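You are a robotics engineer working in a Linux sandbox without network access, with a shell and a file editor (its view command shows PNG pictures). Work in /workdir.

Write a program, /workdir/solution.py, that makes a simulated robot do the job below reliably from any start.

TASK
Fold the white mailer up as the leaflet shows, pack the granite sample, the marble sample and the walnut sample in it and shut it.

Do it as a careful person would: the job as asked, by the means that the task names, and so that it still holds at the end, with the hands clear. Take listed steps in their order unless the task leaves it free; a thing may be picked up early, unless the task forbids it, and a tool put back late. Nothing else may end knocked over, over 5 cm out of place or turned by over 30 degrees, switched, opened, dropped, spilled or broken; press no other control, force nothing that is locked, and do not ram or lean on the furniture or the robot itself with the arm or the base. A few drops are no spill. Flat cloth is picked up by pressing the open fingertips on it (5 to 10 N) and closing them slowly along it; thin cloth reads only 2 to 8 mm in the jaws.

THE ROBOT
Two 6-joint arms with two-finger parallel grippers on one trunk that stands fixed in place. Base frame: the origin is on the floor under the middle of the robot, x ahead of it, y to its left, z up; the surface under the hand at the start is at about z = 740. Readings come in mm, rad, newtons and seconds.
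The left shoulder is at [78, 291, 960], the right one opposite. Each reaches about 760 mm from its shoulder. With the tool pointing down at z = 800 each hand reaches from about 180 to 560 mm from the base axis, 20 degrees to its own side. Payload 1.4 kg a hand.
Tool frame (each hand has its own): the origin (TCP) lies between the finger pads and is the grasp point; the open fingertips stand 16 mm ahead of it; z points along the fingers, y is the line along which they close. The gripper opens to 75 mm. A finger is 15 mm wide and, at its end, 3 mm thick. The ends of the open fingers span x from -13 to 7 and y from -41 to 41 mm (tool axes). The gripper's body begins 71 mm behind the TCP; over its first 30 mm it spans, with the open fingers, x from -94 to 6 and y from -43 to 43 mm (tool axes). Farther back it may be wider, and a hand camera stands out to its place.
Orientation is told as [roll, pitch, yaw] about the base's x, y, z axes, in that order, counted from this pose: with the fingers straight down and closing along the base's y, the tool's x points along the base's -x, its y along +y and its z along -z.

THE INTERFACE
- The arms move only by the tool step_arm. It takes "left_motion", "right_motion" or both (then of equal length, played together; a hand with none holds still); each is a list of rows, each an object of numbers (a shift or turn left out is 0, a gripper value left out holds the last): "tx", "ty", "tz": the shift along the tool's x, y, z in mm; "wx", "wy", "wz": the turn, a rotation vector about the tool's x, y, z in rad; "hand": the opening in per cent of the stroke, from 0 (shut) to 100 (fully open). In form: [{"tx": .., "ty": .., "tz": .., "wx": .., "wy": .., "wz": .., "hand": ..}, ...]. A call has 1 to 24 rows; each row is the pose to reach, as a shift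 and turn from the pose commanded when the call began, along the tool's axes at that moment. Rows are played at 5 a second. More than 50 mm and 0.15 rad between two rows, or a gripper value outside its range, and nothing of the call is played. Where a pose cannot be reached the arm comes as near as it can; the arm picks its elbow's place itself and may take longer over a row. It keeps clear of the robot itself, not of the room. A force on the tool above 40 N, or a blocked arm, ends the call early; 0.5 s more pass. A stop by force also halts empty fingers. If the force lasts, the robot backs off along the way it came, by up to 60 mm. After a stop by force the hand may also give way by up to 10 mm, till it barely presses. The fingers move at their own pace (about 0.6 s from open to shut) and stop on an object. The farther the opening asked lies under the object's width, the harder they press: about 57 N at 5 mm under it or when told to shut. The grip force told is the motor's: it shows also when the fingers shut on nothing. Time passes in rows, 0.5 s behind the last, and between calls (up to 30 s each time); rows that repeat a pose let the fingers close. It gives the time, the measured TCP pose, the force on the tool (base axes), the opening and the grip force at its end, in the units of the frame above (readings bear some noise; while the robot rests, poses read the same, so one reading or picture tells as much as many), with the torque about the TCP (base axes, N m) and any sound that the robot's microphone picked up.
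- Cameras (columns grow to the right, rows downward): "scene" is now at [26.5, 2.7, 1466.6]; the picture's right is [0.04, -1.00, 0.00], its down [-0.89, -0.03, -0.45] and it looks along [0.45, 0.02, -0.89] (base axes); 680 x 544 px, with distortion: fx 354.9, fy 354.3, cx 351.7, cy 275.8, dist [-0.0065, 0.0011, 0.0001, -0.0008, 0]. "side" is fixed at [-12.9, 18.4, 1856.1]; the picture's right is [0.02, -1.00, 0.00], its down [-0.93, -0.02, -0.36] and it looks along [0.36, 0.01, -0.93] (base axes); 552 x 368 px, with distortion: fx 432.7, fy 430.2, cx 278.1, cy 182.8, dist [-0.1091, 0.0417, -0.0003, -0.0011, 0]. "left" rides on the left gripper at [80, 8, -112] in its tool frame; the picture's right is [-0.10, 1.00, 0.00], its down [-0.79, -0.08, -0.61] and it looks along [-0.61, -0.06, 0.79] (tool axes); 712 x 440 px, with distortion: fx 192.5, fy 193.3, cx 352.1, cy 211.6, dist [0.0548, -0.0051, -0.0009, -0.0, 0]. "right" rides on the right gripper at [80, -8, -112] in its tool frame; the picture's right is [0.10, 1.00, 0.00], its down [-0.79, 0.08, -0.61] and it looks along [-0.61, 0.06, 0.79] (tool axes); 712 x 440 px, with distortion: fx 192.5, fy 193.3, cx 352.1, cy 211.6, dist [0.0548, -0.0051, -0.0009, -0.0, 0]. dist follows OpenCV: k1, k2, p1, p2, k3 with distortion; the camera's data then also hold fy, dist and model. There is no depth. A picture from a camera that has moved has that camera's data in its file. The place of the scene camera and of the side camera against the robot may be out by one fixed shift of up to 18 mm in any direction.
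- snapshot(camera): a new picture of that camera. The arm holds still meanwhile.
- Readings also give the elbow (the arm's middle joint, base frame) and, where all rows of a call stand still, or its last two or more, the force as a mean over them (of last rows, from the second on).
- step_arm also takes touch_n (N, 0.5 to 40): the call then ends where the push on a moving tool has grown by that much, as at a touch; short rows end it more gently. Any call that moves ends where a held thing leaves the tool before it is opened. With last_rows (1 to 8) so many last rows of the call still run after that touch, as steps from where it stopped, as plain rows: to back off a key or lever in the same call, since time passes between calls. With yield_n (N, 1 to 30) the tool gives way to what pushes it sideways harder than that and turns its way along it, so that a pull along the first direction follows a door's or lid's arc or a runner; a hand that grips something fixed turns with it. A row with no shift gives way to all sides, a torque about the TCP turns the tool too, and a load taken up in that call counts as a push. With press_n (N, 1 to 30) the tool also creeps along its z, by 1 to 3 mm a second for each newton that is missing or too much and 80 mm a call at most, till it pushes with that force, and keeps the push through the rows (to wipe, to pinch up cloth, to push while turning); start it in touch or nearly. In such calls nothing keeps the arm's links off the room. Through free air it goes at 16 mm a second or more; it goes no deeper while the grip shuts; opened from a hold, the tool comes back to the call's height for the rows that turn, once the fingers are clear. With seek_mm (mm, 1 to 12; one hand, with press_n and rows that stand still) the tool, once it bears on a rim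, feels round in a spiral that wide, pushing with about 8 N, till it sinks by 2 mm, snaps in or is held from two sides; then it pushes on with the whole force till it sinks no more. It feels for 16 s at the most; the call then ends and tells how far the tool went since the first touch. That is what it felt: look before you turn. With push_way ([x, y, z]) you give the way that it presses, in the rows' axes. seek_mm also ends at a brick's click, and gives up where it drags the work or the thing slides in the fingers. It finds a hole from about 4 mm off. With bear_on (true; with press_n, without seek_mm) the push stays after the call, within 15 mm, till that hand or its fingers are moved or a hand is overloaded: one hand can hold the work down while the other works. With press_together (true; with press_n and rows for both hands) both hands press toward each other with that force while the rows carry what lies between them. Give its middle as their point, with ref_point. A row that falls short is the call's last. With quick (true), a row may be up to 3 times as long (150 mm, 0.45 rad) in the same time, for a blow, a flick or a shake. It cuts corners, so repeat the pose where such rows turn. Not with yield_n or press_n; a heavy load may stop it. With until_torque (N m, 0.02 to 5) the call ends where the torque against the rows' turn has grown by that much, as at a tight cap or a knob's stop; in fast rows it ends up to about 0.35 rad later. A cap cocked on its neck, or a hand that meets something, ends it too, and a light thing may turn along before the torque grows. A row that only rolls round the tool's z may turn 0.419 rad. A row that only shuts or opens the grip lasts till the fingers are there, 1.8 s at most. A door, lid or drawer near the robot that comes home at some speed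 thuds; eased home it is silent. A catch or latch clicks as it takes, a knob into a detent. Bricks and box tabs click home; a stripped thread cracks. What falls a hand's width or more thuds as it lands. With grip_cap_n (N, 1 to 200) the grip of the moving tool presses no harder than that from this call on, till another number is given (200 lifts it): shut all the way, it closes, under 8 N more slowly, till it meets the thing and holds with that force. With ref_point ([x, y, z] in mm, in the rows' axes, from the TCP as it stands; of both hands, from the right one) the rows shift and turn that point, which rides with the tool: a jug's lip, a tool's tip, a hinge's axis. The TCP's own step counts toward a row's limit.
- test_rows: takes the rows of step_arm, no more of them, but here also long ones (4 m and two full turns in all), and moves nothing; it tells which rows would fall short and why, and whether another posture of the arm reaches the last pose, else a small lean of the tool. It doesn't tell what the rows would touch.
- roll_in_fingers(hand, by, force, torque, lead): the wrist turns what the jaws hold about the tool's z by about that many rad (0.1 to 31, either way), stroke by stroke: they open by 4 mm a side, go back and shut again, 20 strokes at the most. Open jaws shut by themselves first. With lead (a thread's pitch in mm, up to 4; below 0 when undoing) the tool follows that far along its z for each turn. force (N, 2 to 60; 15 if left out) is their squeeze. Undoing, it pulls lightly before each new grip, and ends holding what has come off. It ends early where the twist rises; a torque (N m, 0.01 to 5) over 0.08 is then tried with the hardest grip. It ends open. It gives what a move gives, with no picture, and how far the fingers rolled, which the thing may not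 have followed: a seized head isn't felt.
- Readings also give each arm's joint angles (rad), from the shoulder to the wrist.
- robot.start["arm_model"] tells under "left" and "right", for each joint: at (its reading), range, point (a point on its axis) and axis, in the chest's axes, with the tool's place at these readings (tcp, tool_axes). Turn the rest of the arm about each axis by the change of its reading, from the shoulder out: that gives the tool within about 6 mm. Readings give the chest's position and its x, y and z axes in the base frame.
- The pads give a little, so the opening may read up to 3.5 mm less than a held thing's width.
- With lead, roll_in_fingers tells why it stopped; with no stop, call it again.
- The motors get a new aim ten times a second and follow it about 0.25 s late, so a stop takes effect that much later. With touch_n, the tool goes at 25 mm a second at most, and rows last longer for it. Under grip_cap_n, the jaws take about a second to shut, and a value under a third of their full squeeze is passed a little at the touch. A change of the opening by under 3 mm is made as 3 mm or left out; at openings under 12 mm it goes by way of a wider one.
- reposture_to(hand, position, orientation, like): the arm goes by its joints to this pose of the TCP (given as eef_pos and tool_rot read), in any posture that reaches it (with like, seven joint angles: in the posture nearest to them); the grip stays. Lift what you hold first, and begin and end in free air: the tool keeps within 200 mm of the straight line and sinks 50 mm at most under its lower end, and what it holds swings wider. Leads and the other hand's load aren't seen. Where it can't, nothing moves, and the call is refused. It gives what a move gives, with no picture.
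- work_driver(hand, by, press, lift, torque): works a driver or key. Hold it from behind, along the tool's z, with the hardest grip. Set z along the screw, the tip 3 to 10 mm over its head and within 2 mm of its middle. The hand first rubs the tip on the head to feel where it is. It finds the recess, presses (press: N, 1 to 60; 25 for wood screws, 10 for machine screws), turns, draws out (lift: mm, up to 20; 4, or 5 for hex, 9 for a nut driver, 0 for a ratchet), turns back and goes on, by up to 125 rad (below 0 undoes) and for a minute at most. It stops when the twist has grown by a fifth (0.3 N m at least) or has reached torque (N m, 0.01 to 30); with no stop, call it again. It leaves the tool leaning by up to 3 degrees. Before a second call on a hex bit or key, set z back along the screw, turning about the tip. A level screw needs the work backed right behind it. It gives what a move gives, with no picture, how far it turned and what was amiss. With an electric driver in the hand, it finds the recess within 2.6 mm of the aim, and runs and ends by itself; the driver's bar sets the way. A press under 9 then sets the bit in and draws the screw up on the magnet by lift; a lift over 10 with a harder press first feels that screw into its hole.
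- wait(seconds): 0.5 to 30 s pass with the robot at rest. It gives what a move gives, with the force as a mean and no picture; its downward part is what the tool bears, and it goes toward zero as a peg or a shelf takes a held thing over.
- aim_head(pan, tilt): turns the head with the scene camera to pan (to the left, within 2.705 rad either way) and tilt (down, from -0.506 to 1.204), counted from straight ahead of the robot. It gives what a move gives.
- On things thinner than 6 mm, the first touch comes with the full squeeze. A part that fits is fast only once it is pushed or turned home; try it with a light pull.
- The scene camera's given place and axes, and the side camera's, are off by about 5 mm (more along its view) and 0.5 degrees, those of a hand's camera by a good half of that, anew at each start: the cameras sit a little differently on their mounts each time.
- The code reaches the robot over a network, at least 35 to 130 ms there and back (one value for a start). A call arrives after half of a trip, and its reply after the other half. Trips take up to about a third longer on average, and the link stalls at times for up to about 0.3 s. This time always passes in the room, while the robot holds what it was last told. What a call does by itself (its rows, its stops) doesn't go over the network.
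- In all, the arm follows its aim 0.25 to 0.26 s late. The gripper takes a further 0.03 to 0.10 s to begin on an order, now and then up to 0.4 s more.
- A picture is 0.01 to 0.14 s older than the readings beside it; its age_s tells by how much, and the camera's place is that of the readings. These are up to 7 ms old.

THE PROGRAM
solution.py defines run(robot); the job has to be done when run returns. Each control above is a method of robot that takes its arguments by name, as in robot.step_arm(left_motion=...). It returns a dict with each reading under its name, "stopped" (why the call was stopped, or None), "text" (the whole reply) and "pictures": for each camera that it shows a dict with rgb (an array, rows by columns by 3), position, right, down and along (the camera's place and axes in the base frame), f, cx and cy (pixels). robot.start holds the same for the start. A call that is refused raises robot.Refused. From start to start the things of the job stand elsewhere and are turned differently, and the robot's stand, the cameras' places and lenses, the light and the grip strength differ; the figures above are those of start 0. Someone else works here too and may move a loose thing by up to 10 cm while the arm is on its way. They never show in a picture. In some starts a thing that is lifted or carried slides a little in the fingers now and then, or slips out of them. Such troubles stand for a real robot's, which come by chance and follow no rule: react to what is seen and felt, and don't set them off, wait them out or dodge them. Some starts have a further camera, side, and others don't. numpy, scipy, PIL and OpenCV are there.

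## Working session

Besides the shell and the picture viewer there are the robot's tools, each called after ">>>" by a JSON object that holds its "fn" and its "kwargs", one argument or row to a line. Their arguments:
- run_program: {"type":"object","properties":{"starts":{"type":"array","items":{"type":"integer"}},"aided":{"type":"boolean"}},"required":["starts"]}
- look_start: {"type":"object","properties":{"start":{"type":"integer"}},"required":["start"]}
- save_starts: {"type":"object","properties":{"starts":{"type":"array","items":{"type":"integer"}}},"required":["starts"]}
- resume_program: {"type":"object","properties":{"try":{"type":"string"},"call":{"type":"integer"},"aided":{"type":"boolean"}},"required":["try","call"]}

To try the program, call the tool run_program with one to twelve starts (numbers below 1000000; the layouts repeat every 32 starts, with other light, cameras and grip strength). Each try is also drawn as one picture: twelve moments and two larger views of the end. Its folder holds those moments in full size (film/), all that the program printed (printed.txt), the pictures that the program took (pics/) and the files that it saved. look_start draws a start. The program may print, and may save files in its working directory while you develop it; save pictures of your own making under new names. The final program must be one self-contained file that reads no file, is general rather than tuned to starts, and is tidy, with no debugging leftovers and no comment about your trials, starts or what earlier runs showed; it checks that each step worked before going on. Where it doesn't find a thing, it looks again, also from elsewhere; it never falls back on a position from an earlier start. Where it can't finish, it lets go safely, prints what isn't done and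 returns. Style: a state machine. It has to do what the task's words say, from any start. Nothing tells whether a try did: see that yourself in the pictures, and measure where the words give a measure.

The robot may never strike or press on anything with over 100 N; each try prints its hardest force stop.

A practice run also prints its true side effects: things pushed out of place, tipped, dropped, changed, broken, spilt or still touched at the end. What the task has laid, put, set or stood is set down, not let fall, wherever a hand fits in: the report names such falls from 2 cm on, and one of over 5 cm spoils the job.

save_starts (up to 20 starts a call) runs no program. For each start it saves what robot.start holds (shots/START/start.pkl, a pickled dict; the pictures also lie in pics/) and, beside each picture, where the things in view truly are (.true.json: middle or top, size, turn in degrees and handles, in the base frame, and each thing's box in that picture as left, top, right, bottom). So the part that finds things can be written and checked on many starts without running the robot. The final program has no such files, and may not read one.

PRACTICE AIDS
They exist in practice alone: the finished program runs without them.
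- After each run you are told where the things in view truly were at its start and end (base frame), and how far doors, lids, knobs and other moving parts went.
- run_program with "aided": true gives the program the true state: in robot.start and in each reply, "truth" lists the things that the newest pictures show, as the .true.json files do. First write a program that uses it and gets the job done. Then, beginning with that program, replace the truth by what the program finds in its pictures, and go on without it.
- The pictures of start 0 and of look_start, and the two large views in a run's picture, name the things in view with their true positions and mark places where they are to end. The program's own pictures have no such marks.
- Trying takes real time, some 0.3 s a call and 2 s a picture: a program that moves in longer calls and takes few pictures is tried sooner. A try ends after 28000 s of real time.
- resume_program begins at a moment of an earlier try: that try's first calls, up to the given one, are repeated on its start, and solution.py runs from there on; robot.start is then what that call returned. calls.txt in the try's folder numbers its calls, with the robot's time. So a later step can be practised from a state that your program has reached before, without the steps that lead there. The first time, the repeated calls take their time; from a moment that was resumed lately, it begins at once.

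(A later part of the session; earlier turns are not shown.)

```bash
cd /workdir; sed -n 1820,2230p solution.py
```

```text
        for left, right, near, far in WORK_AREAS:
            room = np.minimum(room, np.maximum.reduce([left - X, X - right, near - Y, Y - far]))
    return room


def samples_in_the_way(job):
    route = plan_route(job)
    return [kind for kind, sample in job.samples.items()
            if free_room(job, route, sample.p + SAMPLE_CORNERS @ turn(EZ, sample.yaw).T).min() < 0]


def parking_place(job, kind, route):
    """A free place, well within reach, that the sample can be drawn to in a straight line; and how good it is."""
    sample, bench = job.samples[kind], job.bench
    arm = arm_for(job, sample)
    places = table_grid(np.arange(350, 600, 10.0), np.arange(200, 471, 10.0) * arm.side).reshape(-1, 3)
    ways = sample.p + (places - sample.p) * np.linspace(0.15, 1, 10)[:, None, None]
    others = vec(job.mailer.origin, *[other.p for name, other in job.samples.items() if name != kind])
    reach = np.linalg.norm(places - arm.base, axis=1)
    lacks = [60 - free_room(job, route, places), 70 - bench.room(ways).min(0), bench.front + 60 - places[:, 0],
             105 - cdist(places, others).min(1), reach - 450,
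             75 - cdist(ways.reshape(-1, 3), others).min(1).reshape(10, -1).min(0),
             45 - cdist(ways.reshape(-1, 3), outline(job.mailer)).min(1).reshape(10, -1).min(0)]
    cost = np.maximum(lacks, 0).sum(0) + np.linalg.norm(places - sample.p, axis=1) / 20
    return places[cost.argmin()], cost.min()


def approach(job, arm, kind, hover):
    """Brings the hand over a sample, and looks at it from there till it lies where it is thought to."""
    first, least = job.samples[kind].p, max(0.35 - 0.07 * len(job.vain[kind]), 0.17)  # a sheen can pale it
    for look in range(4):
        before = job.samples[kind]
        job.rig.swing((arm, hover(before)))
        sample, sure = locate_sample([job.rig.picture(arm)], job.mailer, kind, before.p, 36)
        if sure < least:
            break
        job.samples[kind] = sample
        if look and np.linalg.norm(sample.p - before.p) < 5 and abs(wrap(2 * (sample.yaw - before.yaw))) < 20:
            return sample
    del job.samples[kind]
    job.vain[kind].append(first)
    raise Trouble(f"the {kind} sample is not where it was")


def drawing_way(arm, start, end):
    """The steps of shut fingertips that draw a sample by its top from one place to another; or None."""
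    line = np.linspace(start, end, math.ceil(np.linalg.norm(end - start) / 8) + 2) + 19 * EZ
    for roll in (0, 45, -45, 90, -90, 110, -110, 20, -20, 70, -70):
        upright = [Step(p, tool_axes(-EZ, turn(EZ, roll) @ (arm.base - p))) for p in line]
        way = [arm.leaned(step, 55) for step in driven(upright)]
        free = [step._replace(push=np.zeros(3)) for step in way]
        if all(arm.reaches(step, 0.03) for step in way + [free[0], lifted(free[0], 55), lifted(free[-1], 55)]):
            return free
    return None


def draw_sample(job, kind, place):
    """Draws a sample to a place by its middle, or by its leading end. The camera keeps out from over the platform."""
    arm = arm_for(job, job.samples[kind])

    def way_from(sample, least_x=0.0):
        axes, start = turn(EZ, sample.yaw), vec(max(sample.p[0], least_x), *sample.p[1:])
        lead = axes @ np.clip(40 * unit(place - sample.p) @ axes, (-27, -9, 0), (27, 9, 0))
        if way := drawing_way(arm, start, place) or drawing_way(arm, start + lead, place + lead):
            return way
        raise Trouble(f"the {kind} sample is out of reach")

    way = way_from(approach(job, arm, kind, lambda seen: lifted(way_from(seen, 260)[0], 55)))
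    job.rig.swing((arm, lifted(way[0], 55)))
    slide(job.rig, arm, way)
    job.samples[kind], sure = locate_sample([job.rig.picture(arm)], job.mailer, kind, place, 50)
    if sure < 0.35:
        del job.samples[kind]


def clear_bench(job, again):
    """Draws one of the samples out of the way."""
    route = plan_route(job)
    choices = {kind: parking_place(job, kind, route) for kind in samples_in_the_way(job)}
    kind = min(choices, key=lambda name: choices[name][1])
    draw_sample(job, kind, choices[kind][0])
    job.stand_back()


def pack_sample(job, kind, again):
    """Sets a sample down in its third of the box; one that can't be gripped where it lies is drawn nearer first."""
    rig, arm = job.rig, arm_for(job, job.samples[kind])
    end = end_to_grip(arm, job.samples[kind])
    if end is None:
        draw_sample(job, kind, parking_place(job, kind, [job.mailer])[0])
        return job.stand_back()
    camera = sample_grip(job.samples[kind], end, 0).R[:, 0]
    slot = max(SLOTS, key=lambda X: min([50] + [abs(X - place[0]) for place in job.packed.values()]))
    feeling = {} if all(place[0] in SLOTS for place in job.packed.values()) else {"touch_n": 14}

    def taking(sample, grip, height=0.0):
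        return sample_grip(sample, np.sign(camera @ turn(EZ, sample.yaw) @ EX), grip, height)

    def setting(X, Y, grip, height=0.0):
        return sample_grip(Sample(job.mailer.at(X, Y, 3), job.mailer.pose[2] + 90), -1, grip, height)

    sample = approach(job, arm, kind, lambda seen: taking(seen, 75, 50))
    rig.move((arm, taking(sample, 68, 18)), speed=12)
    rig.settle(arm)
    rig.move((arm, taking(sample, 68)), speed=6)
    rig.settle(arm)
    rig.move((arm, [taking(sample, 0)] * 5), grip_cap_n=200)
    del job.samples[kind]
    if not 39 < arm.gap < 48:
        raise Trouble(f"the {kind} sample is not in the fingers")
    rig.carrying, beside = True, -220 * arm.side
    rig.move((arm, taking(sample, 0, 42)), speed=12)
    rig.swing((arm, setting(beside, -15, 0, 42)))
    rig.move((arm, [setting(beside, -15, 0, 85), setting(slot, -10, 0, 85)]), speed=18)
    job.confirm()
    rig.move((arm, [setting(slot, 4, 0, 70), setting(slot, 4, 0, 26)]), speed=12)
    rig.settle(arm)
    rig.move((arm, [setting(slot, 4, 0), setting(slot, 4, 0)._replace(push=-4 * EZ)]), speed=4, **feeling)
    if not 39 < arm.gap < 48:
        raise Trouble(f"the {kind} sample has left the fingers")
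    rig.carrying = False
    rig.move((arm, [arm.aim._replace(grip=52, push=np.zeros(3))] * 3
              + [setting(slot, 4, 52, 25), setting(slot, -10, 52, 80)]), speed=10)
    if locate_sample([rig.picture(arm), rig.picture()], job.mailer, kind, job.mailer.at(slot, 4, 3), 20)[1] > 0.25:
        job.packed[kind] = vec(slot, 4, 3)
    rig.move((arm, setting(beside, -15, 52, 90)))
    job.stand_back()


# ---------------------------------------------------------------- the job

# Poses (place, pointing, camera, in a hand's axes) like those of the work, from which the arms are calibrated.
CALIBRATION_POSES = [
    ((235, -50, 130), (-0.3, 0.15, -1), (1, -0.7, 0)), ((70, -15, 80), HOLDING, OUTWARD),
    ((240, -10, 65), (-0.19, 0, -1), FORWARD), ((70, 130, 80), (-0.3, 0.3, -1), (1, -0.7, 0)),
    ((175, 100, 70), (-0.9, 0.05, -0.44), FORWARD), ((105, -12, 70), (0, 0.5, -1), FORWARD),
    ((160, -40, 65), *ear_pose(15)), ((50, 18, 70), (-0.55, 0, -1), FORWARD),
    ((200, 10, 100), (-0.87, 0.4, -0.58), (-0.5, -0.87, 0)), ((80, -115, 65), (-0.3, 0.25, -1), OUTWARD),
]


class Job:
    """What is known of the bench, the mailer and the samples, and the looks that keep it up to date."""

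    def __init__(self, robot):
        self.rig, self.calibration = Rig(robot), Calibration()
        self.left, self.right = self.hands = [Hand(self, arm) for arm in self.rig.arms]
        self.station = Mailer(382, -10, -90)
        self.mailer = self.bench = None
        self.samples, self.packed, self.vain = {}, {}, {kind: [] for kind in SAMPLES}
        self.tries, self.clicks, self.finished = Counter(), Counter(), set()

    def fold(self, name):
        return self.mailer.folds[name]

    def expect(self, folds):
        self.mailer.folds.update(folds)

    def missing(self):
        return [kind for kind in SAMPLES if kind not in self.samples and kind not in self.packed]

    def in_place(self, tolerance):
        """The mailer is near its station, or is not to be dragged any more."""
        return self.mailer.distance_from(self.station) < tolerance or self.fold("lid") > 25

    def stand_back(self):
        self.rig.swing(*[(hand.arm, hand.aside()) for hand in self.hands])

    def stand_wide(self):
        self.rig.swing(*[(arm, Step(vec(215, 430 * arm.side, 915), tool_axes(-EZ, (-1, 0.3 * arm.side, 0))))
                         for arm in self.rig.arms])

    def pictures(self, arms):
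        return [self.rig.picture()] + [self.rig.picture(arm) for arm in arms]

    def look(self, doubts, arms=None):
        """Measures the mailer's place and folds; searches for it if it is not where it was."""
        pictures = self.pictures(self.rig.arms if arms is None else arms)
        locked = {name for hand in self.hands if self.clicks[hand.end + "side"] > 1 for name in locked_folds(hand.end)}
        doubts = [(low, high) for low, high in doubts if locked.isdisjoint(low)]
        self.expect(dict.fromkeys(locked, 90))
        seen = self.mailer.changed()
        best = track(pictures, seen, doubts), seen
        if best[0] < 0.7:
            turns = np.arange(-180, 180, 4) if self.fold("front") < 45 else np.arange(-72, 73, 4)
            for seen in search_mailer(pictures[0], self.mailer, self.mailer.pose[2] + turns)[:4]:
                best = max(best, (track(pictures, seen, doubts), seen), key=lambda pair: pair[0])
        if best[0] < 0.5:
            raise Trouble("the mailer is not seen")
        self.mailer = best[1]
        for hand in self.hands:
            if side_done(self, hand.end):
                self.expect(locked_folds(hand.end))

    def review(self, doubts):
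        """Looks at what has come of a step, and again from farther off if the mailer is not made out."""
        try:
            if self.fold("lid") > 25:
                self.rig.swing(*[(hand.arm, hand.abreast()) for hand in self.hands])
            self.look(doubts, None if "calibrate" in self.finished else [])
        except Trouble:
            self.stand_wide()
            self.look(doubts, [])
            self.stand_back()
        if self.bench:
            self.station = choose_station(self.bench, flat=self.fold("front") < 45)

    def confirm(self, *arms):
        """Checks that the mailer is still where the hands are making for."""
        seen = self.mailer.changed()
        share = track(self.pictures(arms), seen, [])
        if share < 0.5 or seen.distance_from(self.mailer) > 8:
            raise Trouble("the mailer has moved")
        if arms:
            self.mailer.pose = seen.pose

    def survey(self, again):
        """Finds the flat blank."""
        self.stand_wide()
        self.rig.take(self.rig.robot.aim_head(pan=(0.0, 0.15, -0.15)[again % 3], tilt=1.1))
        picture = self.rig.picture()
        for blank in search_mailer(picture, self.station, range(-180, 180, 4))[:4]:
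            if track([picture], blank, []) > 0.6:
                self.mailer = Mailer(*blank.pose)
                return

    def map_bench(self, again):
        self.stand_wide()
        self.look([], [])
        self.bench = Bench(self.rig.picture(), self.mailer)

    def calibrate(self, count):
        blank, before = Mailer(*self.mailer.pose), len(self.calibration.sightings)
        poses = CALIBRATION_POSES[:count]
        self.calibration.add(self.rig.picture(), blank)
        for pair in zip(poses, poses[1:] + poses[:1]):
            self.rig.swing(*[(hand.arm, hand.step(*pose, mailer=Mailer(382, -10, -90)))
                             for hand, pose in zip(self.hands, pair)])
            for arm in self.rig.arms:
                self.calibration.add(self.rig.picture(arm), blank)
        self.stand_back()
        seen = blank.changed()
        still = track([self.rig.picture()], seen, []) > 0.6 and seen.distance_from(blank) < 5
        if not still or len(self.calibration.sightings) < before + count:
            self.calibration.forget(blank)
            raise Trouble("the blank was not seen well enough")
        self.mailer = seen

    def find_samples(self, again):
        """Looks for the missing samples from one place after another."""
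        for stand in (self.stand_wide, self.stand_back)[::-1 if again % 2 else 1]:
            stand()
            pictures, slack = self.pictures(self.rig.arms), min(0.015 * again, 0.1)
            for kind in self.missing():
                sample = search_sample(pictures, self.mailer, self.bench, kind, slack, self.vain[kind])
                if sample and (np.abs(self.mailer.local(sample.p)[:2]) < (100, 60)).all():
                    self.packed[kind] = self.mailer.local(sample.p) + 3 * EZ
                elif sample:
                    self.samples[kind] = sample
            if not self.missing():
                break
        self.stand_back()

    def withdraw(self, arm):
        """Sets down what a hand holds, draws it back along its fingers, and brings it up and out to its side."""
        rig, middle = self.rig, self.station.pose[1]
        if rig.carrying and 39 < arm.gap < 48 and arm.aim.grip == 0:
            with suppress(Trouble):
                rig.move((arm, lifted(arm.aim, TABLE + 5 - arm.aim.p[2])), speed=5, touch_n=10)
        now = arm.pose()._replace(grip=min(arm.gap + (10 if rig.carrying or arm.gap < 3 else 40), 75))
        back = now.p - 40 * now.R[:, 2]
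        up = vec(*back[:2], max(back[2], TABLE + 100))
        out = vec(up[0], middle + arm.side * max(arm.side * (up[1] - middle), 220), up[2])
        for place in (now.p, now.p, back, up, out):
            with suppress(Trouble):
                rig.move((arm, arm.leaned(now._replace(p=place))), speed=15, grip_cap_n=200)
        rig.anchor(arm)

    def let_go(self):
        """Frees both hands, the one that holds the mailer down last, and stands back."""
        for _ in range(3):
            for hand in sorted(self.hands, key=lambda hand: hand.pinned is not None):
                if hand.other.pinned:
                    with suppress(Trouble):
                        hand.other.press(10)
                self.withdraw(hand.arm)
                hand.pinned = None
            self.rig.carrying = False
            with suppress(Trouble):
                return self.stand_back()
        raise Trouble("the hands are not free")


# ---------------------------------------------------------------- the state machine

# A state: its action (job, earlier tries), whether its goal holds (job, degrees of slack), the folds that have to be
# measured after it, and how often it may be tried.
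State = namedtuple("State", "act holds doubts tries", defaults=((), 5))


def folded(job, slack, wanted):
    return all(job.fold(name) >= angle - slack for name, angle in wanted.items())


def ears_begun(job):
    return any(job.fold(name) > 45 for name in NAMES if "ear" in name)


def ears_of(wall, low, high):
    return [doubt(f"{end} {wall} ear", low, high) for end in ("left", "right")]


def ears_state(end):
    ears = f"{end} front ear", f"{end} back ear"
    return State(lambda job, again: fold_ears(getattr(job, end), again),
                 lambda job, slack: folded(job, slack, dict.fromkeys(ears, EAR_WANTED)) or side_done(job, end + " ")
                 or side_curled(job, end + " "),
                 [doubt("front", 65, 110), doubt("back", 65, 100)] + [doubt(ear, -60, 120) for ear in ears])


def side_state(end):
    shapes = ((0, 0, 0), (90, 90, 90)), ((0, 0, 0), (12, 115, 48)), ((45, 40, 10), (45, 80, 70))
    doubts = [(side_folds(end + " ", *low), side_folds(end + " ", *high)) for low, high in shapes]
    return State(lambda job, again: roll_side(getattr(job, end), again), lambda job, slack: side_done(job, end + " "),
                 doubts + [doubt(name, 0, 100) for name in side_folds(end + " ", 0, 0, 0)])


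def packing_state(kind):
    return State(lambda job, again: pack_sample(job, kind, again), lambda job, slack: kind in job.packed, tries=8)


def wing_state(end):
    return State(lambda job, again: fold_wing(getattr(job, end), again),
                 lambda job, slack: folded(job, slack, {end + " wing": 89}) or job.fold("lid") > 75,
                 [doubt("lid", -20, 10), doubt(end + " wing", -10, 115)])


STATES = {
    "survey": State(Job.survey, lambda job, slack: job.mailer is not None),
    "calibrate": State(lambda job, again: job.calibrate(6), lambda job, slack: "calibrate" in job.finished),
    "map bench": State(Job.map_bench, lambda job, slack: job.bench is not None),
    "find samples": State(Job.find_samples, lambda job, slack: not job.missing(), tries=12),
    "clear bench": State(clear_bench, lambda job, slack: slack > 18 or side_done(job, "right ")
                         or not samples_in_the_way(job), tries=12),
    "bring mailer": State(move_mailer, lambda job, slack: job.in_place(45), tries=12),
    "place mailer": State(move_mailer, lambda job, slack: job.in_place((11 if job.fold("front") < 45 else 20) + slack),
                          tries=12),
    "refine calibration": State(lambda job, again: job.calibrate(10),
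                                lambda job, slack: "refine calibration" in job.finished),
    "front wall": State(fold_front_wall, lambda job, slack: folded(job, slack, {"front": 88}) or ears_begun(job),
                        [doubt("front", 0, 110)] + ears_of("front", -75, 10)),
    "lift lid": State(lift_lid, lambda job, slack: job.fold("back") > 25,
                      [doubt("back", 0, 70), doubt("right wing", 0, 60)]),
    "back wall": State(fold_back_wall, lambda job, slack: folded(job, slack, {"back": 87}) or ears_begun(job),
                       [doubt("back", 40, 105)] + ears_of("back", -75, 10)),
    "left ears": ears_state("left"),
    "right ears": ears_state("right"),
    "square walls": State(square_walls, lambda job, slack: side_done(job, "left ")
                          or "square walls" in job.finished and folded(job, slack, {"front": 85, "back": 85}),
                          [doubt("front", 70, 105), doubt("back", 70, 100)]),
    "left side": side_state("left"),
    "flatten wing": State(flatten_wing, lambda job, slack: job.fold("right wing") < 12 + slack
                          or side_done(job, "right "), [doubt("right wing", -25, 50)]),
    "right side": side_state("right"),
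    **{"pack " + kind: packing_state(kind) for kind in SAMPLES},
    "tuck flap": State(fold_tuck_flap, lambda job, slack: folded(job, slack, {"tuck": 55}),
                       [doubt("lid", -20, 10), doubt("tuck", -10, 90)]),
    "left wing": wing_state("left"),
    "right wing": wing_state("right"),
    "shut lid": State(shut_lid, lambda job, slack: job.fold("lid") > 78, [doubt("lid", -10, 92)]),
    "press lid": State(press_lid, lambda job, slack: folded(job, slack, {"lid": 88}), [doubt("lid", 30, 92)]),
}


def next_state(job, last):
    """The first state whose goal does not hold. Goals are eased for states that are past or often tried."""
    order = list(STATES)
    for name, state in STATES.items():
        slack = 2 * max(job.tries[name] - 1, 0) + 3 * (order.index(name) < order.index(last))
        if not state.holds(job, slack):
            return name
    return None


def perform(job, name):
    """Carries out a state's action, lets go if it goes wrong, and looks at what came of it."""
    state, errors = STATES[name], (Trouble, job.rig.robot.Refused)
    job.tries[name] += 1
    job.rig.clicks = job.clicks[name]
    try:
        state.act(job, job.tries[name] - 1)
        job.finished.add(name)
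    except errors as trouble:
        print(f"{name}: {trouble}")
        job.let_go()
    job.clicks[name] = job.rig.clicks
    job.rig.anchor(*[arm for arm in job.rig.arms if arm.adrift])
    if job.mailer:
        job.review(state.doubts)


def run(robot):
    job, name = Job(robot), "survey"
    try:
        while name and job.tries[name] < STATES[name].tries:
            perform(job, name)
            name = next_state(job, name)
    except (Trouble, robot.Refused) as trouble:
        print(f"{name}: {trouble}")
    if name:
        print("Not done:", ", ".join(list(STATES)[list(STATES).index(name):]))
```

>>> {"fn": "run_program", "kwargs": {
  "starts": [22,23,24,25,26,27,28,29,30,31]
}}

```text
start 22: the program ran to its end; ended at 1161 s after 637 calls; force stops 0; side effects: none; picture: runs/095_start22/film.png
truly, at the start (base frame, mm): white mailer middle [369.0, -30.0, 741.0], turned -122.0 degrees; granite sample middle [241.0, 256.0, 749.0], turned -101.0 degrees; white mailer inside top [372.0, -32.0, 743.0], turned -122.0 degrees; marble sample middle [437.0, 330.0, 749.0], turned -143.0 degrees; walnut sample middle [502.0, -400.0, 749.0], turned -86.0 degrees; white mailer right outer wall middle [294.0, -149.0, 741.0], turned to 0.0 degrees (shut 90.0, open 0.0); white mailer left front ear middle [361.0, 131.0, 741.0], turned to -0.0 degrees (shut 90.0, open 0.0); white mailer right wall top middle [276.0, -178.0, 741.0], turned to 0.0 degrees (shut 90.0, open 0.0); white mailer right front ear middle [221.0, -94.0, 741.0], turned to -0.0 degrees (shut 90.0, open 0.0); white mailer right back ear middle [376.0, -191.0, 741.0], turned to 0.0 degrees (shut 90.0, open 0.0); white mailer front wall middle [290.0, 19.0, 741.0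], turned to 0.0 degrees (shut 90.0, open 0.0); white mailer back wall middle [448.0, -80.0, 741.0], turned to -0.0 degrees (shut 90.0, open 0.0); white mailer right inner wall middle [258.0, -207.0, 741.0], turned to 0.0 degrees (shut 90.0, open 0.0); white mailer left wall top middle [462.0, 118.0, 741.0], turned to 0.0 degrees (shut 90.0, open 0.0); white mailer left inner wall middle [480.0, 147.0, 741.0], turned to 0.0 degrees (shut 90.0, open 0.0); white mailer left outer wall middle [443.0, 88.0, 741.0], turned to 0.0 degrees (shut 90.0, open 0.0)
truly, at the end (base frame, mm): white mailer middle [377.0, -34.0, 741.0], turned -92.0 degrees; granite sample middle [379.0, 13.0, 752.0], turned -93.0 degrees; walnut sample middle [381.0, -87.0, 752.0], turned -90.0 degrees; white mailer left wall top middle [380.0, 71.0, 804.0], turned to 93.6 degrees (shut 90.0, open 0.0); white mailer right wall top middle [373.0, -140.0, 805.0], turned to 86.3 degrees (shut 90.0, open 0.0); white mailer left outer wall middle [380.0, 74.0, 773.0], turned to 89.6 degrees (shut 90.0, open 0.0); white mailer left back ear middle [413.0, 70.0, 771.0], turned to 89.6 degrees (shut 90.0, open 0.0); white mailer right outer wall middle [373.0, -143.0, 773.0], turned to 89.6 degrees (shut 90.0, open 0.0); white mailer left inner wall middle [380.0, 67.0, 773.0], turned to 85.7 degrees (shut 90.0, open 0.0); white mailer left lid wing middle [380.0, 61.0, 779.0], turned to 94.4 degrees (shut 90.0, open 0.0); white mailer left front ear middle [346.0, 72.0, 772.0], turned to 89.5 degrees (shut 90.0, open 0.0); white mailer right inner wall middle [373.0, -136.0, 774.0], turned to 93.1 degrees (shut 90.0, open 0.0); white mailer right lid wing middle [374.0, -130.0, 779.0], turned to 93.7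 degrees (shut 90.0, open 0.0); white mailer right front ear middle [339.0, -138.0, 772.0], turned to 89.5 degrees (shut 90.0, open 0.0); white mailer lid middle [377.0, -34.0, 802.0], turned to 91.1 degrees (shut 90.0, open 0.0); white mailer back wall middle [437.0, -36.0, 773.0], turned to 91.1 degrees (shut 90.0, open 0.0)
truly, parts that move: white mailer right outer wall turns from 90 (shut) to 0 (open) degrees: 0 at the start, 0 to 90.4 on the way, 89.6 at the end; white mailer left front ear turns from 90 (shut) to 0 (open) degrees: -0 at the start, -70.1 to 157.7 on the way, 89.5 at the end; white mailer right wall top turns from 90 (shut) to 0 (open) degrees: 0 at the start, 0 to 99.2 on the way, 86.3 at the end; white mailer right front ear turns from 90 (shut) to 0 (open) degrees: -0 at the start, -70.1 to 159.2 on the way, 89.5 at the end; white mailer right back ear turns from 90 (shut) to 0 (open) degrees: 0 at the start, -46.6 to 158.3 on the way, 89.5 at the end; white mailer front wall turns from 90 (shut) to 0 (open) degrees: 0 at the start, 0 to 158.5 on the way, 89.2 at the end; white mailer back wall turns from 90 (shut) to 0 (open) degrees: -0 at the start, -0 to 152.7 on the way, 91.1 at the end; white mailer right inner wall turns from 90 (shut) to 0 (open) degrees: 0 at the start, 0 to 107 on the way, 93.1 at the end
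pack walnut: a move ended early: stopped in row 7 (right hand): the held thing left the tool; the commanded pose is now the measured one

start 23: the program ran to its end; ended at 1187 s after 636 calls; force stops 0; side effects: none; picture: runs/095_start23/film.png
truly, at the start (base frame, mm): white mailer middle [397.0, -40.0, 741.0], turned -131.0 degrees; granite sample middle [243.0, 354.0, 749.0], turned 136.0 degrees; white mailer inside top [400.0, -43.0, 743.0], turned -131.0 degrees; marble sample middle [372.0, 434.0, 749.0], turned -17.0 degrees; walnut sample middle [388.0, -334.0, 749.0], turned 169.0 degrees; white mailer right outer wall middle [305.0, -145.0, 741.0], turned to 0.0 degrees (shut 90.0, open 0.0); white mailer right wall top middle [282.0, -172.0, 741.0], turned to 0.0 degrees (shut 90.0, open 0.0); white mailer right front ear middle [241.0, -79.0, 741.0], turned to -0.0 degrees (shut 90.0, open 0.0); white mailer left front ear middle [415.0, 120.0, 741.0], turned to -0.0 degrees (shut 90.0, open 0.0); white mailer right back ear middle [379.0, -200.0, 741.0], turned to 0.0 degrees (shut 90.0, open 0.0); white mailer right inner wall middle [260.0, -197.0, 741.0], turned to 0.0 degrees (shut 90.0, open 0.0); white mailer front wall middle [327.0, 21.0, 741.0], turned to 0.0 degrees (shut 90.0, open 0.0); white mailer back wall middle [467.0, -101.0, 741.0], turned to -0.0 degrees (shut 90.0, open 0.0); white mailer left wall top middle [512.0, 92.0, 741.0], turned to 0.0 degrees (shut 90.0, open 0.0); white mailer left inner wall middle [535.0, 118.0, 741.0], turned to 0.0 degrees (shut 90.0, open 0.0); white mailer left outer wall middle [489.0, 65.0, 741.0], turned to 0.0 degrees (shut 90.0, open 0.0)
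truly, at the end (base frame, mm): white mailer middle [391.0, -13.0, 741.0], turned -91.0 degrees; granite sample middle [393.0, 39.0, 752.0], turned 87.0 degrees; white mailer inside top [395.0, -13.0, 743.0], turned -91.0 degrees; marble sample middle [393.0, -12.0, 752.0], turned -92.0 degrees; walnut sample middle [396.0, -63.0, 752.0], turned 90.0 degrees; white mailer right wall top middle [390.0, -118.0, 804.0], turned to 92.4 degrees (shut 90.0, open 0.0); white mailer left wall top middle [392.0, 92.0, 804.0], turned to 93.8 degrees (shut 90.0, open 0.0); white mailer right outer wall middle [390.0, -122.0, 773.0], turned to 89.6 degrees (shut 90.0, open 0.0); white mailer left outer wall middle [392.0, 95.0, 773.0], turned to 89.6 degrees (shut 90.0, open 0.0); white mailer right inner wall middle [390.0, -115.0, 773.0], turned to 87.0 degrees (shut 90.0, open 0.0); white mailer left back ear middle [425.0, 92.0, 771.0], turned to 89.6 degrees (shut 90.0, open 0.0); white mailer left inner wall middle [392.0, 88.0, 773.0], turned to 85.6 degrees (shut 90.0, open 0.0); white mailer right lid wing middle [390.0, -108.0, 779.0], turned to 94.1 degrees (shut 90.0, open 0.0); white mailer left lid wing middle [392.0, 82.0, 779.0], turned to 94.6 degrees (shut 90.0, open 0.0); white mailer left front ear middle [357.0, 92.0, 772.0], turned to 89.5 degrees (shut 90.0, open 0.0); white mailer right front ear middle [355.0, -118.0, 772.0], turned to 89.5 degrees (shut 90.0, open 0.0)
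truly, parts that move: white mailer right outer wall turns from 90 (shut) to 0 (open) degrees: 0 at the start, 0 to 90.4 on the way, 89.6 at the end; white mailer right wall top turns from 90 (shut) to 0 (open) degrees: 0 at the start, 0 to 99.4 on the way, 92.4 at the end; white mailer right front ear turns from 90 (shut) to 0 (open) degrees: -0 at the start, -69.3 to 158.5 on the way, 89.5 at the end; white mailer left front ear turns from 90 (shut) to 0 (open) degrees: -0 at the start, -69.3 to 157.4 on the way, 89.5 at the end; white mailer right back ear turns from 90 (shut) to 0 (open) degrees: 0 at the start, -42.6 to 159.9 on the way, 89.5 at the end; white mailer right inner wall turns from 90 (shut) to 0 (open) degrees: 0 at the start, 0 to 107.8 on the way, 87 at the end; white mailer front wall turns from 90 (shut) to 0 (open) degrees: 0 at the start, 0 to 158.2 on the way, 89.2 at the end; white mailer back wall turns from 90 (shut) to 0 (open) degrees: -0 at the start, -0 to 151.7 on the way, 91.2 at the end

start 24: the program ran to its end; ended at 1022 s after 620 calls; force stops 0; side effects: none; picture: runs/095_start24/film.png
truly, at the start (base frame, mm): white mailer middle [299.0, 215.0, 741.0], turned -95.0 degrees; granite sample middle [595.0, 431.0, 749.0], turned 103.0 degrees; white mailer inside top [303.0, 215.0, 743.0], turned -95.0 degrees; marble sample middle [287.0, 513.0, 749.0], turned 86.0 degrees; walnut sample middle [445.0, -234.0, 749.0], turned -46.0 degrees; white mailer right wall top middle [283.0, 41.0, 741.0], turned to 0.0 degrees (shut 90.0, open 0.0); white mailer right inner wall middle [280.0, 7.0, 741.0], turned to 0.0 degrees (shut 90.0, open 0.0); white mailer right outer wall middle [286.0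, 76.0, 741.0], turned to 0.0 degrees (shut 90.0, open 0.0); white mailer left front ear middle [220.0, 356.0, 741.0], turned to -0.0 degrees (shut 90.0, open 0.0); white mailer left outer wall middle [312.0, 355.0, 741.0], turned to 0.0 degrees (shut 90.0, open 0.0); white mailer right front ear middle [196.0, 92.0, 741.0], turned to -0.0 degrees (shut 90.0, open 0.0); white mailer front wall middle [207.0, 224.0, 741.0], turned to 0.0 degrees (shut 90.0, open 0.0); white mailer left wall top middle [315.0, 389.0, 741.0], turned to 0.0 degrees (shut 90.0, open 0.0); white mailer right back ear middle [378.0, 75.0, 741.0], turned to 0.0 degrees (shut 90.0, open 0.0); white mailer left inner wall middle [318.0, 424.0, 741.0], turned to 0.0 degrees (shut 90.0, open 0.0); white mailer left back ear middle [403.0, 339.0, 741.0], turned to 0.0 degrees (shut 90.0, open 0.0)
truly, at the end (base frame, mm): white mailer middle [386.0, -4.0, 741.0], turned -89.0 degrees; granite sample middle [387.0, 44.0, 752.0], turned 92.0 degrees; white mailer inside top [390.0, -4.0, 743.0], turned -89.0 degrees; marble sample middle [258.0, 604.0, 749.0], turned 87.0 degrees; walnut sample middle [442.0, -368.0, 749.0], turned -64.0 degrees; white mailer left wall top middle [384.0, 101.0, 805.0], turned to 89.5 degrees (shut 90.0, open 0.0); white mailer left lid wing middle [447.0, 118.0, 865.0], turned to 0.1 degrees (shut 90.0, open 0.0); white mailer right wall top middle [389.0, -109.0, 805.0], turned to 85.3 degrees (shut 90.0, open 0.0); white mailer left front ear middle [349.0, 100.0, 772.0], turned to 89.5 degrees (shut 90.0, open 0.0); white mailer right lid wing middle [455.0, -123.0, 865.0], turned to -5.3 degrees (shut 90.0, open 0.0); white mailer left outer wall middle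 [384.0, 105.0, 773.0], turned to 89.6 degrees (shut 90.0, open 0.0); white mailer right front ear middle [354.0, -110.0, 772.0], turned to 89.5 degrees (shut 90.0, open 0.0); white mailer left inner wall middle [384.0, 97.0, 774.0], turned to 89.9 degrees (shut 90.0, open 0.0); white mailer right outer wall middle [389.0, -112.0, 773.0], turned to 89.6 degrees (shut 90.0, open 0.0); white mailer right inner wall middle [388.0, -105.0, 774.0], turned to 94.0 degrees (shut 90.0, open 0.0); white mailer left back ear middle [418.0, 102.0, 772.0], turned to 89.5 degrees (shut 90.0, open 0.0)
truly, parts that move: white mailer right wall top turns from 90 (shut) to 0 (open) degrees: 0 at the start, 0 to 99.2 on the way, 85.3 at the end; white mailer right inner wall turns from 90 (shut) to 0 (open) degrees: 0 at the start, 0 to 107.1 on the way, 94 at the end; white mailer right outer wall turns from 90 (shut) to 0 (open) degrees: 0 at the start, 0 to 90.4 on the way, 89.6 at the end; white mailer left front ear turns from 90 (shut) to 0 (open) degrees: -0 at the start, -70 to 157.5 on the way, 89.5 at the end; white mailer left outer wall turns from 90 (shut) to 0 (open) degrees: 0 at the start, -0.1 to 90.4 on the way, 89.6 at the end; white mailer right front ear turns from 90 (shut) to 0 (open) degrees: -0 at the start, -70 to 157.7 on the way, 89.5 at the end; white mailer front wall turns from 90 (shut) to 0 (open) degrees: 0 at the start, 0 to 158.4 on the way, 89.2 at the end; white mailer left wall top turns from 90 (shut) to 0 (open) degrees: 0 at the start, 0 to 99.1 on the way, 89.5 at the end
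pack marble: the marble sample is not where it was
Not done: find samples, clear bench, bring mailer, place mailer, refine calibration, front wall, lift lid, back wall, left ears, right ears, square walls, left side, flatten wing, right side, pack granite, pack marble, pack walnut, tuck flap, left wing, right wing, shut lid, press lid

start 25: the program ran to its end; ended at 1142 s after 589 calls; force stops 0; side effects: none; picture: runs/095_start25/film.png
truly, at the start (base frame, mm): white mailer middle [369.0, 41.0, 741.0], turned -105.0 degrees; granite sample middle [371.0, 354.0, 749.0], turned 86.0 degrees; white mailer inside top [373.0, 40.0, 743.0], turned -105.0 degrees; marble sample middle [577.0, 325.0, 749.0], turned -94.0 degrees; walnut sample middle [488.0, -237.0, 749.0], turned 144.0 degrees; white mailer right outer wall middle [333.0, -94.0, 741.0], turned to 0.0 degrees (shut 90.0, open 0.0); white mailer left wall top middle [415.0, 210.0, 741.0], turned to 0.0 degrees (shut 90.0, open 0.0); white mailer left front ear middle [315.0, 193.0, 741.0], turned to -0.0 degrees (shut 90.0, open 0.0); white mailer left outer wall middle [406.0, 177.0, 741.0], turned to 0.0 degrees (shut 90.0, open 0.0); white mailer right wall top middle [324.0, -128.0, 741.0], turned to 0.0 degrees (shut 90.0, open 0.0); white mailer left inner wall middle [423.0, 243.0, 741.0], turned to 0.0 degrees (shut 90.0, open 0.0); white mailer right front ear middle [247.0, -63.0, 741.0], turned to -0.0 degrees (shut 90.0, open 0.0); white mailer right inner wall middle [315.0, -161.0, 741.0], turned to 0.0 degrees (shut 90.0, open 0.0); white mailer right back ear middle [424.0, -110.0, 741.0], turned to 0.0 degrees (shut 90.0, open 0.0); white mailer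 front wall middle [280.0, 65.0, 741.0], turned to 0.0 degrees (shut 90.0, open 0.0); white mailer left back ear middle [492.0, 145.0, 741.0], turned to 0.0 degrees (shut 90.0, open 0.0)
truly, at the end (base frame, mm): white mailer middle [381.0, -14.0, 741.0], turned -92.0 degrees; granite sample middle [371.0, 354.0, 749.0], turned 86.0 degrees; white mailer inside top [385.0, -14.0, 743.0], turned -92.0 degrees; marble sample middle [577.0, 325.0, 749.0], turned -94.0 degrees; walnut sample middle [482.0, -368.0, 749.0], turned 137.0 degrees; white mailer left inner wall middle [384.0, 132.0, 818.0], turned to 23.7 degrees (shut 90.0, open 0.0); white mailer left wall top middle [385.0, 142.0, 786.0], turned to 46.4 degrees (shut 90.0, open 0.0); white mailer right inner wall middle [375.0, -223.0, 742.0], turned to -0.0 degrees (shut 90.0, open 0.0); white mailer right lid wing middle [431.0, -133.0, 866.0], turned to 28.6 degrees (shut 90.0, open 0.0); white mailer right wall top middle [376.0, -189.0, 742.0], turned to 0.0 degrees (shut 90.0, open 0.0); white mailer left outer wall middle [384.0, 118.0, 762.0], turned to 40.0 degrees (shut 90.0, open 0.0); white mailer left lid wing middle [448.0, 104.0, 865.0], turned to 1.5 degrees (shut 90.0, open 0.0); white mailer right front ear middle [343.0, -117.0, 772.0], turned to 92.1 degrees (shut 90.0, open 0.0); white mailer left front ear middle [349.0, 92.0, 772.0], turned to 89.1 degrees (shut 90.0, open 0.0); white mailer right outer wall middle [377.0, -154.0, 742.0], turned to 0.0 degrees (shut 90.0, open 0.0); white mailer right back ear middle [413.0, -118.0, 773.0], turned to 93.5 degrees (shut 90.0, open 0.0)
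truly, parts that move: white mailer right outer wall turns from 90 (shut) to 0 (open) degrees: 0 at the start, 0 to 0.1 on the way, 0 at the end; white mailer left wall top turns from 90 (shut) to 0 (open) degrees: 0 at the start, 0 to 99.3 on the way, 46.4 at the end; white mailer left front ear turns from 90 (shut) to 0 (open) degrees: -0 at the start, -74.6 to 157.7 on the way, 89.1 at the end; white mailer left outer wall turns from 90 (shut) to 0 (open) degrees: 0 at the start, -0.1 to 90.5 on the way, 40 at the end; white mailer right wall top turns from 90 (shut) to 0 (open) degrees: 0 at the start, 0 to 0 on the way, 0 at the end; white mailer left inner wall turns from 90 (shut) to 0 (open) degrees: 0 at the start, 0 to 56.2 on the way, 23.7 at the end; white mailer right front ear turns from 90 (shut) to 0 (open) degrees: -0 at the start, -74.6 to 156.7 on the way, 92.1 at the end; white mailer right inner wall turns from 90 (shut) to 0 (open) degrees: 0 at the start, -0.1 to 0 on the way, -0 at the end
left side: a move ended early: out of reach
left side: a move ended early: out of reach
left side: a move ended early: out of reach
left side: a move ended early: out of reach
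left side: a move ended early: out of reach
Not done: square walls, left side, flatten wing, right side, pack granite, pack marble, pack walnut, tuck flap, left wing, right wing, shut lid, press lid

start 26: the program ran to its end; ended at 1138 s after 622 calls; force stops 0; side effects: none; picture: runs/095_start26/film.png
truly, at the start (base frame, mm): white mailer middle [425.0, 61.0, 741.0], turned -105.0 degrees; granite sample middle [364.0, 400.0, 749.0], turned 180.0 degrees; white mailer inside top [429.0, 60.0, 743.0], turned -105.0 degrees; marble sample middle [540.0, 368.0, 749.0], turned 63.0 degrees; walnut sample middle [432.0, -293.0, 749.0], turned -40.0 degrees; white mailer right front ear middle [303.0, -44.0, 741.0], turned to -0.0 degrees (shut 90.0, open 0.0); white mailer right outer wall middle [389.0, -75.0, 741.0], turned to 0.0 degrees (shut 90.0, open 0.0); white mailer right wall top middle [381.0, -109.0, 741.0], turned to 0.0 degrees (shut 90.0, open 0.0); white mailer front wall middle [335.0, 84.0, 741.0], turned to 0.0 degrees (shut 90.0, open 0.0); white mailer right inner wall middle [372.0, -142.0, 741.0], turned to 0.0 degrees (shut 90.0, open 0.0); white mailer right back ear middle [480.0, -91.0, 741.0], turned to 0.0 degrees (shut 90.0, open 0.0); white mailer back wall middle [515.0, 37.0, 741.0], turned to -0.0 degrees (shut 90.0, open 0.0); white mailer left front ear middle [370.0, 212.0, 741.0], turned to -0.0 degrees (shut 90.0, open 0.0); white mailer left outer wall middle [460.0, 196.0, 741.0], turned to 0.0 degrees (shut 90.0, open 0.0); white mailer right lid wing middle [574.0, -103.0, 741.0], turned to 0.0 degrees (shut 90.0, open 0.0); white mailer left wall top middle [469.0, 230.0, 741.0], turned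 to 0.0 degrees (shut 90.0, open 0.0)
truly, at the end (base frame, mm): white mailer middle [375.0, -10.0, 741.0], turned -91.0 degrees; granite sample middle [372.0, 45.0, 752.0], turned 87.0 degrees; marble sample middle [378.0, -5.0, 752.0], turned 90.0 degrees; walnut sample middle [378.0, -57.0, 752.0], turned -92.0 degrees; white mailer left wall top middle [376.0, 95.0, 805.0], turned to 90.1 degrees (shut 90.0, open 0.0); white mailer right wall top middle [374.0, -115.0, 805.0], turned to 86.3 degrees (shut 90.0, open 0.0); white mailer left outer wall middle [376.0, 98.0, 773.0], turned to 89.6 degrees (shut 90.0, open 0.0); white mailer right outer wall middle [374.0, -119.0, 773.0], turned to 89.6 degrees (shut 90.0, open 0.0); white mailer left back ear middle [410.0, 95.0, 771.0], turned to 89.6 degrees (shut 90.0, open 0.0); white mailer left inner wall middle [376.0, 91.0, 773.0], turned to 89.3 degrees (shut 90.0, open 0.0); white mailer left lid wing middle [377.0, 86.0, 779.0], turned to 92.9 degrees (shut 90.0, open 0.0); white mailer right back ear middle [407.0, -116.0, 771.0], turned to 89.6 degrees (shut 90.0, open 0.0); white mailer right inner wall middle [374.0, -112.0, 774.0], turned to 93.1 degrees (shut 90.0, open 0.0); white mailer left front ear middle [342.0, 95.0, 772.0], turned to 89.6 degrees (shut 90.0, open 0.0); white mailer right lid wing middle [374.0, -105.0, 779.0], turned to 95.6 degrees (shut 90.0, open 0.0); white mailer right front ear middle [339.0, -115.0, 772.0], turned to 89.5 degrees (shut 90.0, open 0.0)
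truly, parts that move: white mailer right front ear turns from 90 (shut) to 0 (open) degrees: -0 at the start, -73.3 to 157.2 on the way, 89.5 at the end; white mailer right outer wall turns from 90 (shut) to 0 (open) degrees: 0 at the start, 0 to 90.4 on the way, 89.6 at the end; white mailer right wall top turns from 90 (shut) to 0 (open) degrees: 0 at the start, 0 to 99.2 on the way, 86.3 at the end; white mailer front wall turns from 90 (shut) to 0 (open) degrees: 0 at the start, 0 to 159.5 on the way, 89.3 at the end; white mailer right inner wall turns from 90 (shut) to 0 (open) degrees: 0 at the start, -1.4 to 107 on the way, 93.1 at the end; white mailer right back ear turns from 90 (shut) to 0 (open) degrees: 0 at the start, -51.2 to 157.7 on the way, 89.6 at the end; white mailer back wall turns from 90 (shut) to 0 (open) degrees: -0 at the start, -0 to 154 on the way, 90.7 at the end; white mailer left front ear turns from 90 (shut) to 0 (open) degrees: -0 at the start, -73.3 to 157.7 on the way, 89.6 at the end

start 27: the program ran to its end; ended at 1144 s after 606 calls; force stops 1, the hardest at 40 N; side effects: none; picture: runs/095_start27/film.png
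truly, at the start (base frame, mm): white mailer middle [406.0, 80.0, 741.0], turned -120.0 degrees; granite sample middle [360.0, 352.0, 749.0], turned -113.0 degrees; white mailer inside top [410.0, 78.0, 743.0], turned -120.0 degrees; marble sample middle [422.0, 459.0, 749.0], turned 29.0 degrees; walnut sample middle [404.0, -254.0, 749.0], turned 135.0 degrees; white mailer left front ear middle [395.0, 240.0, 741.0], turned to -0.0 degrees (shut 90.0, open 0.0); white mailer front wall middle [327.0, 127.0, 741.0], turned to 0.0 degrees (shut 90.0, open 0.0); white mailer left outer wall middle [478.0, 200.0, 741.0], turned to 0.0 degrees (shut 90.0, open 0.0); white mailer left wall top middle [495.0, 230.0, 741.0], turned to 0.0 degrees (shut 90.0, open 0.0); white mailer left inner wall middle [513.0, 260.0, 741.0], turned to 0.0 degrees (shut 90.0, open 0.0); white mailer right front ear middle [260.0, 12.0, 741.0], turned to -0.0 degrees (shut 90.0, open 0.0); white mailer left back ear middle [553.0, 147.0, 741.0], turned to 0.0 degrees (shut 90.0, open 0.0); white mailer back wall middle [487.0, 32.0, 741.0], turned to -0.0 degrees (shut 90.0, open 0.0); white mailer right outer wall middle [335.0, -41.0, 741.0], turned to 0.0 degrees (shut 90.0, open 0.0); white mailer right wall top middle [318.0, -71.0, 741.0], turned to 0.0 degrees (shut 90.0, open 0.0); white mailer right lid wing middle [505.0, -118.0, 741.0], turned to 0.0 degrees (shut 90.0, open 0.0)
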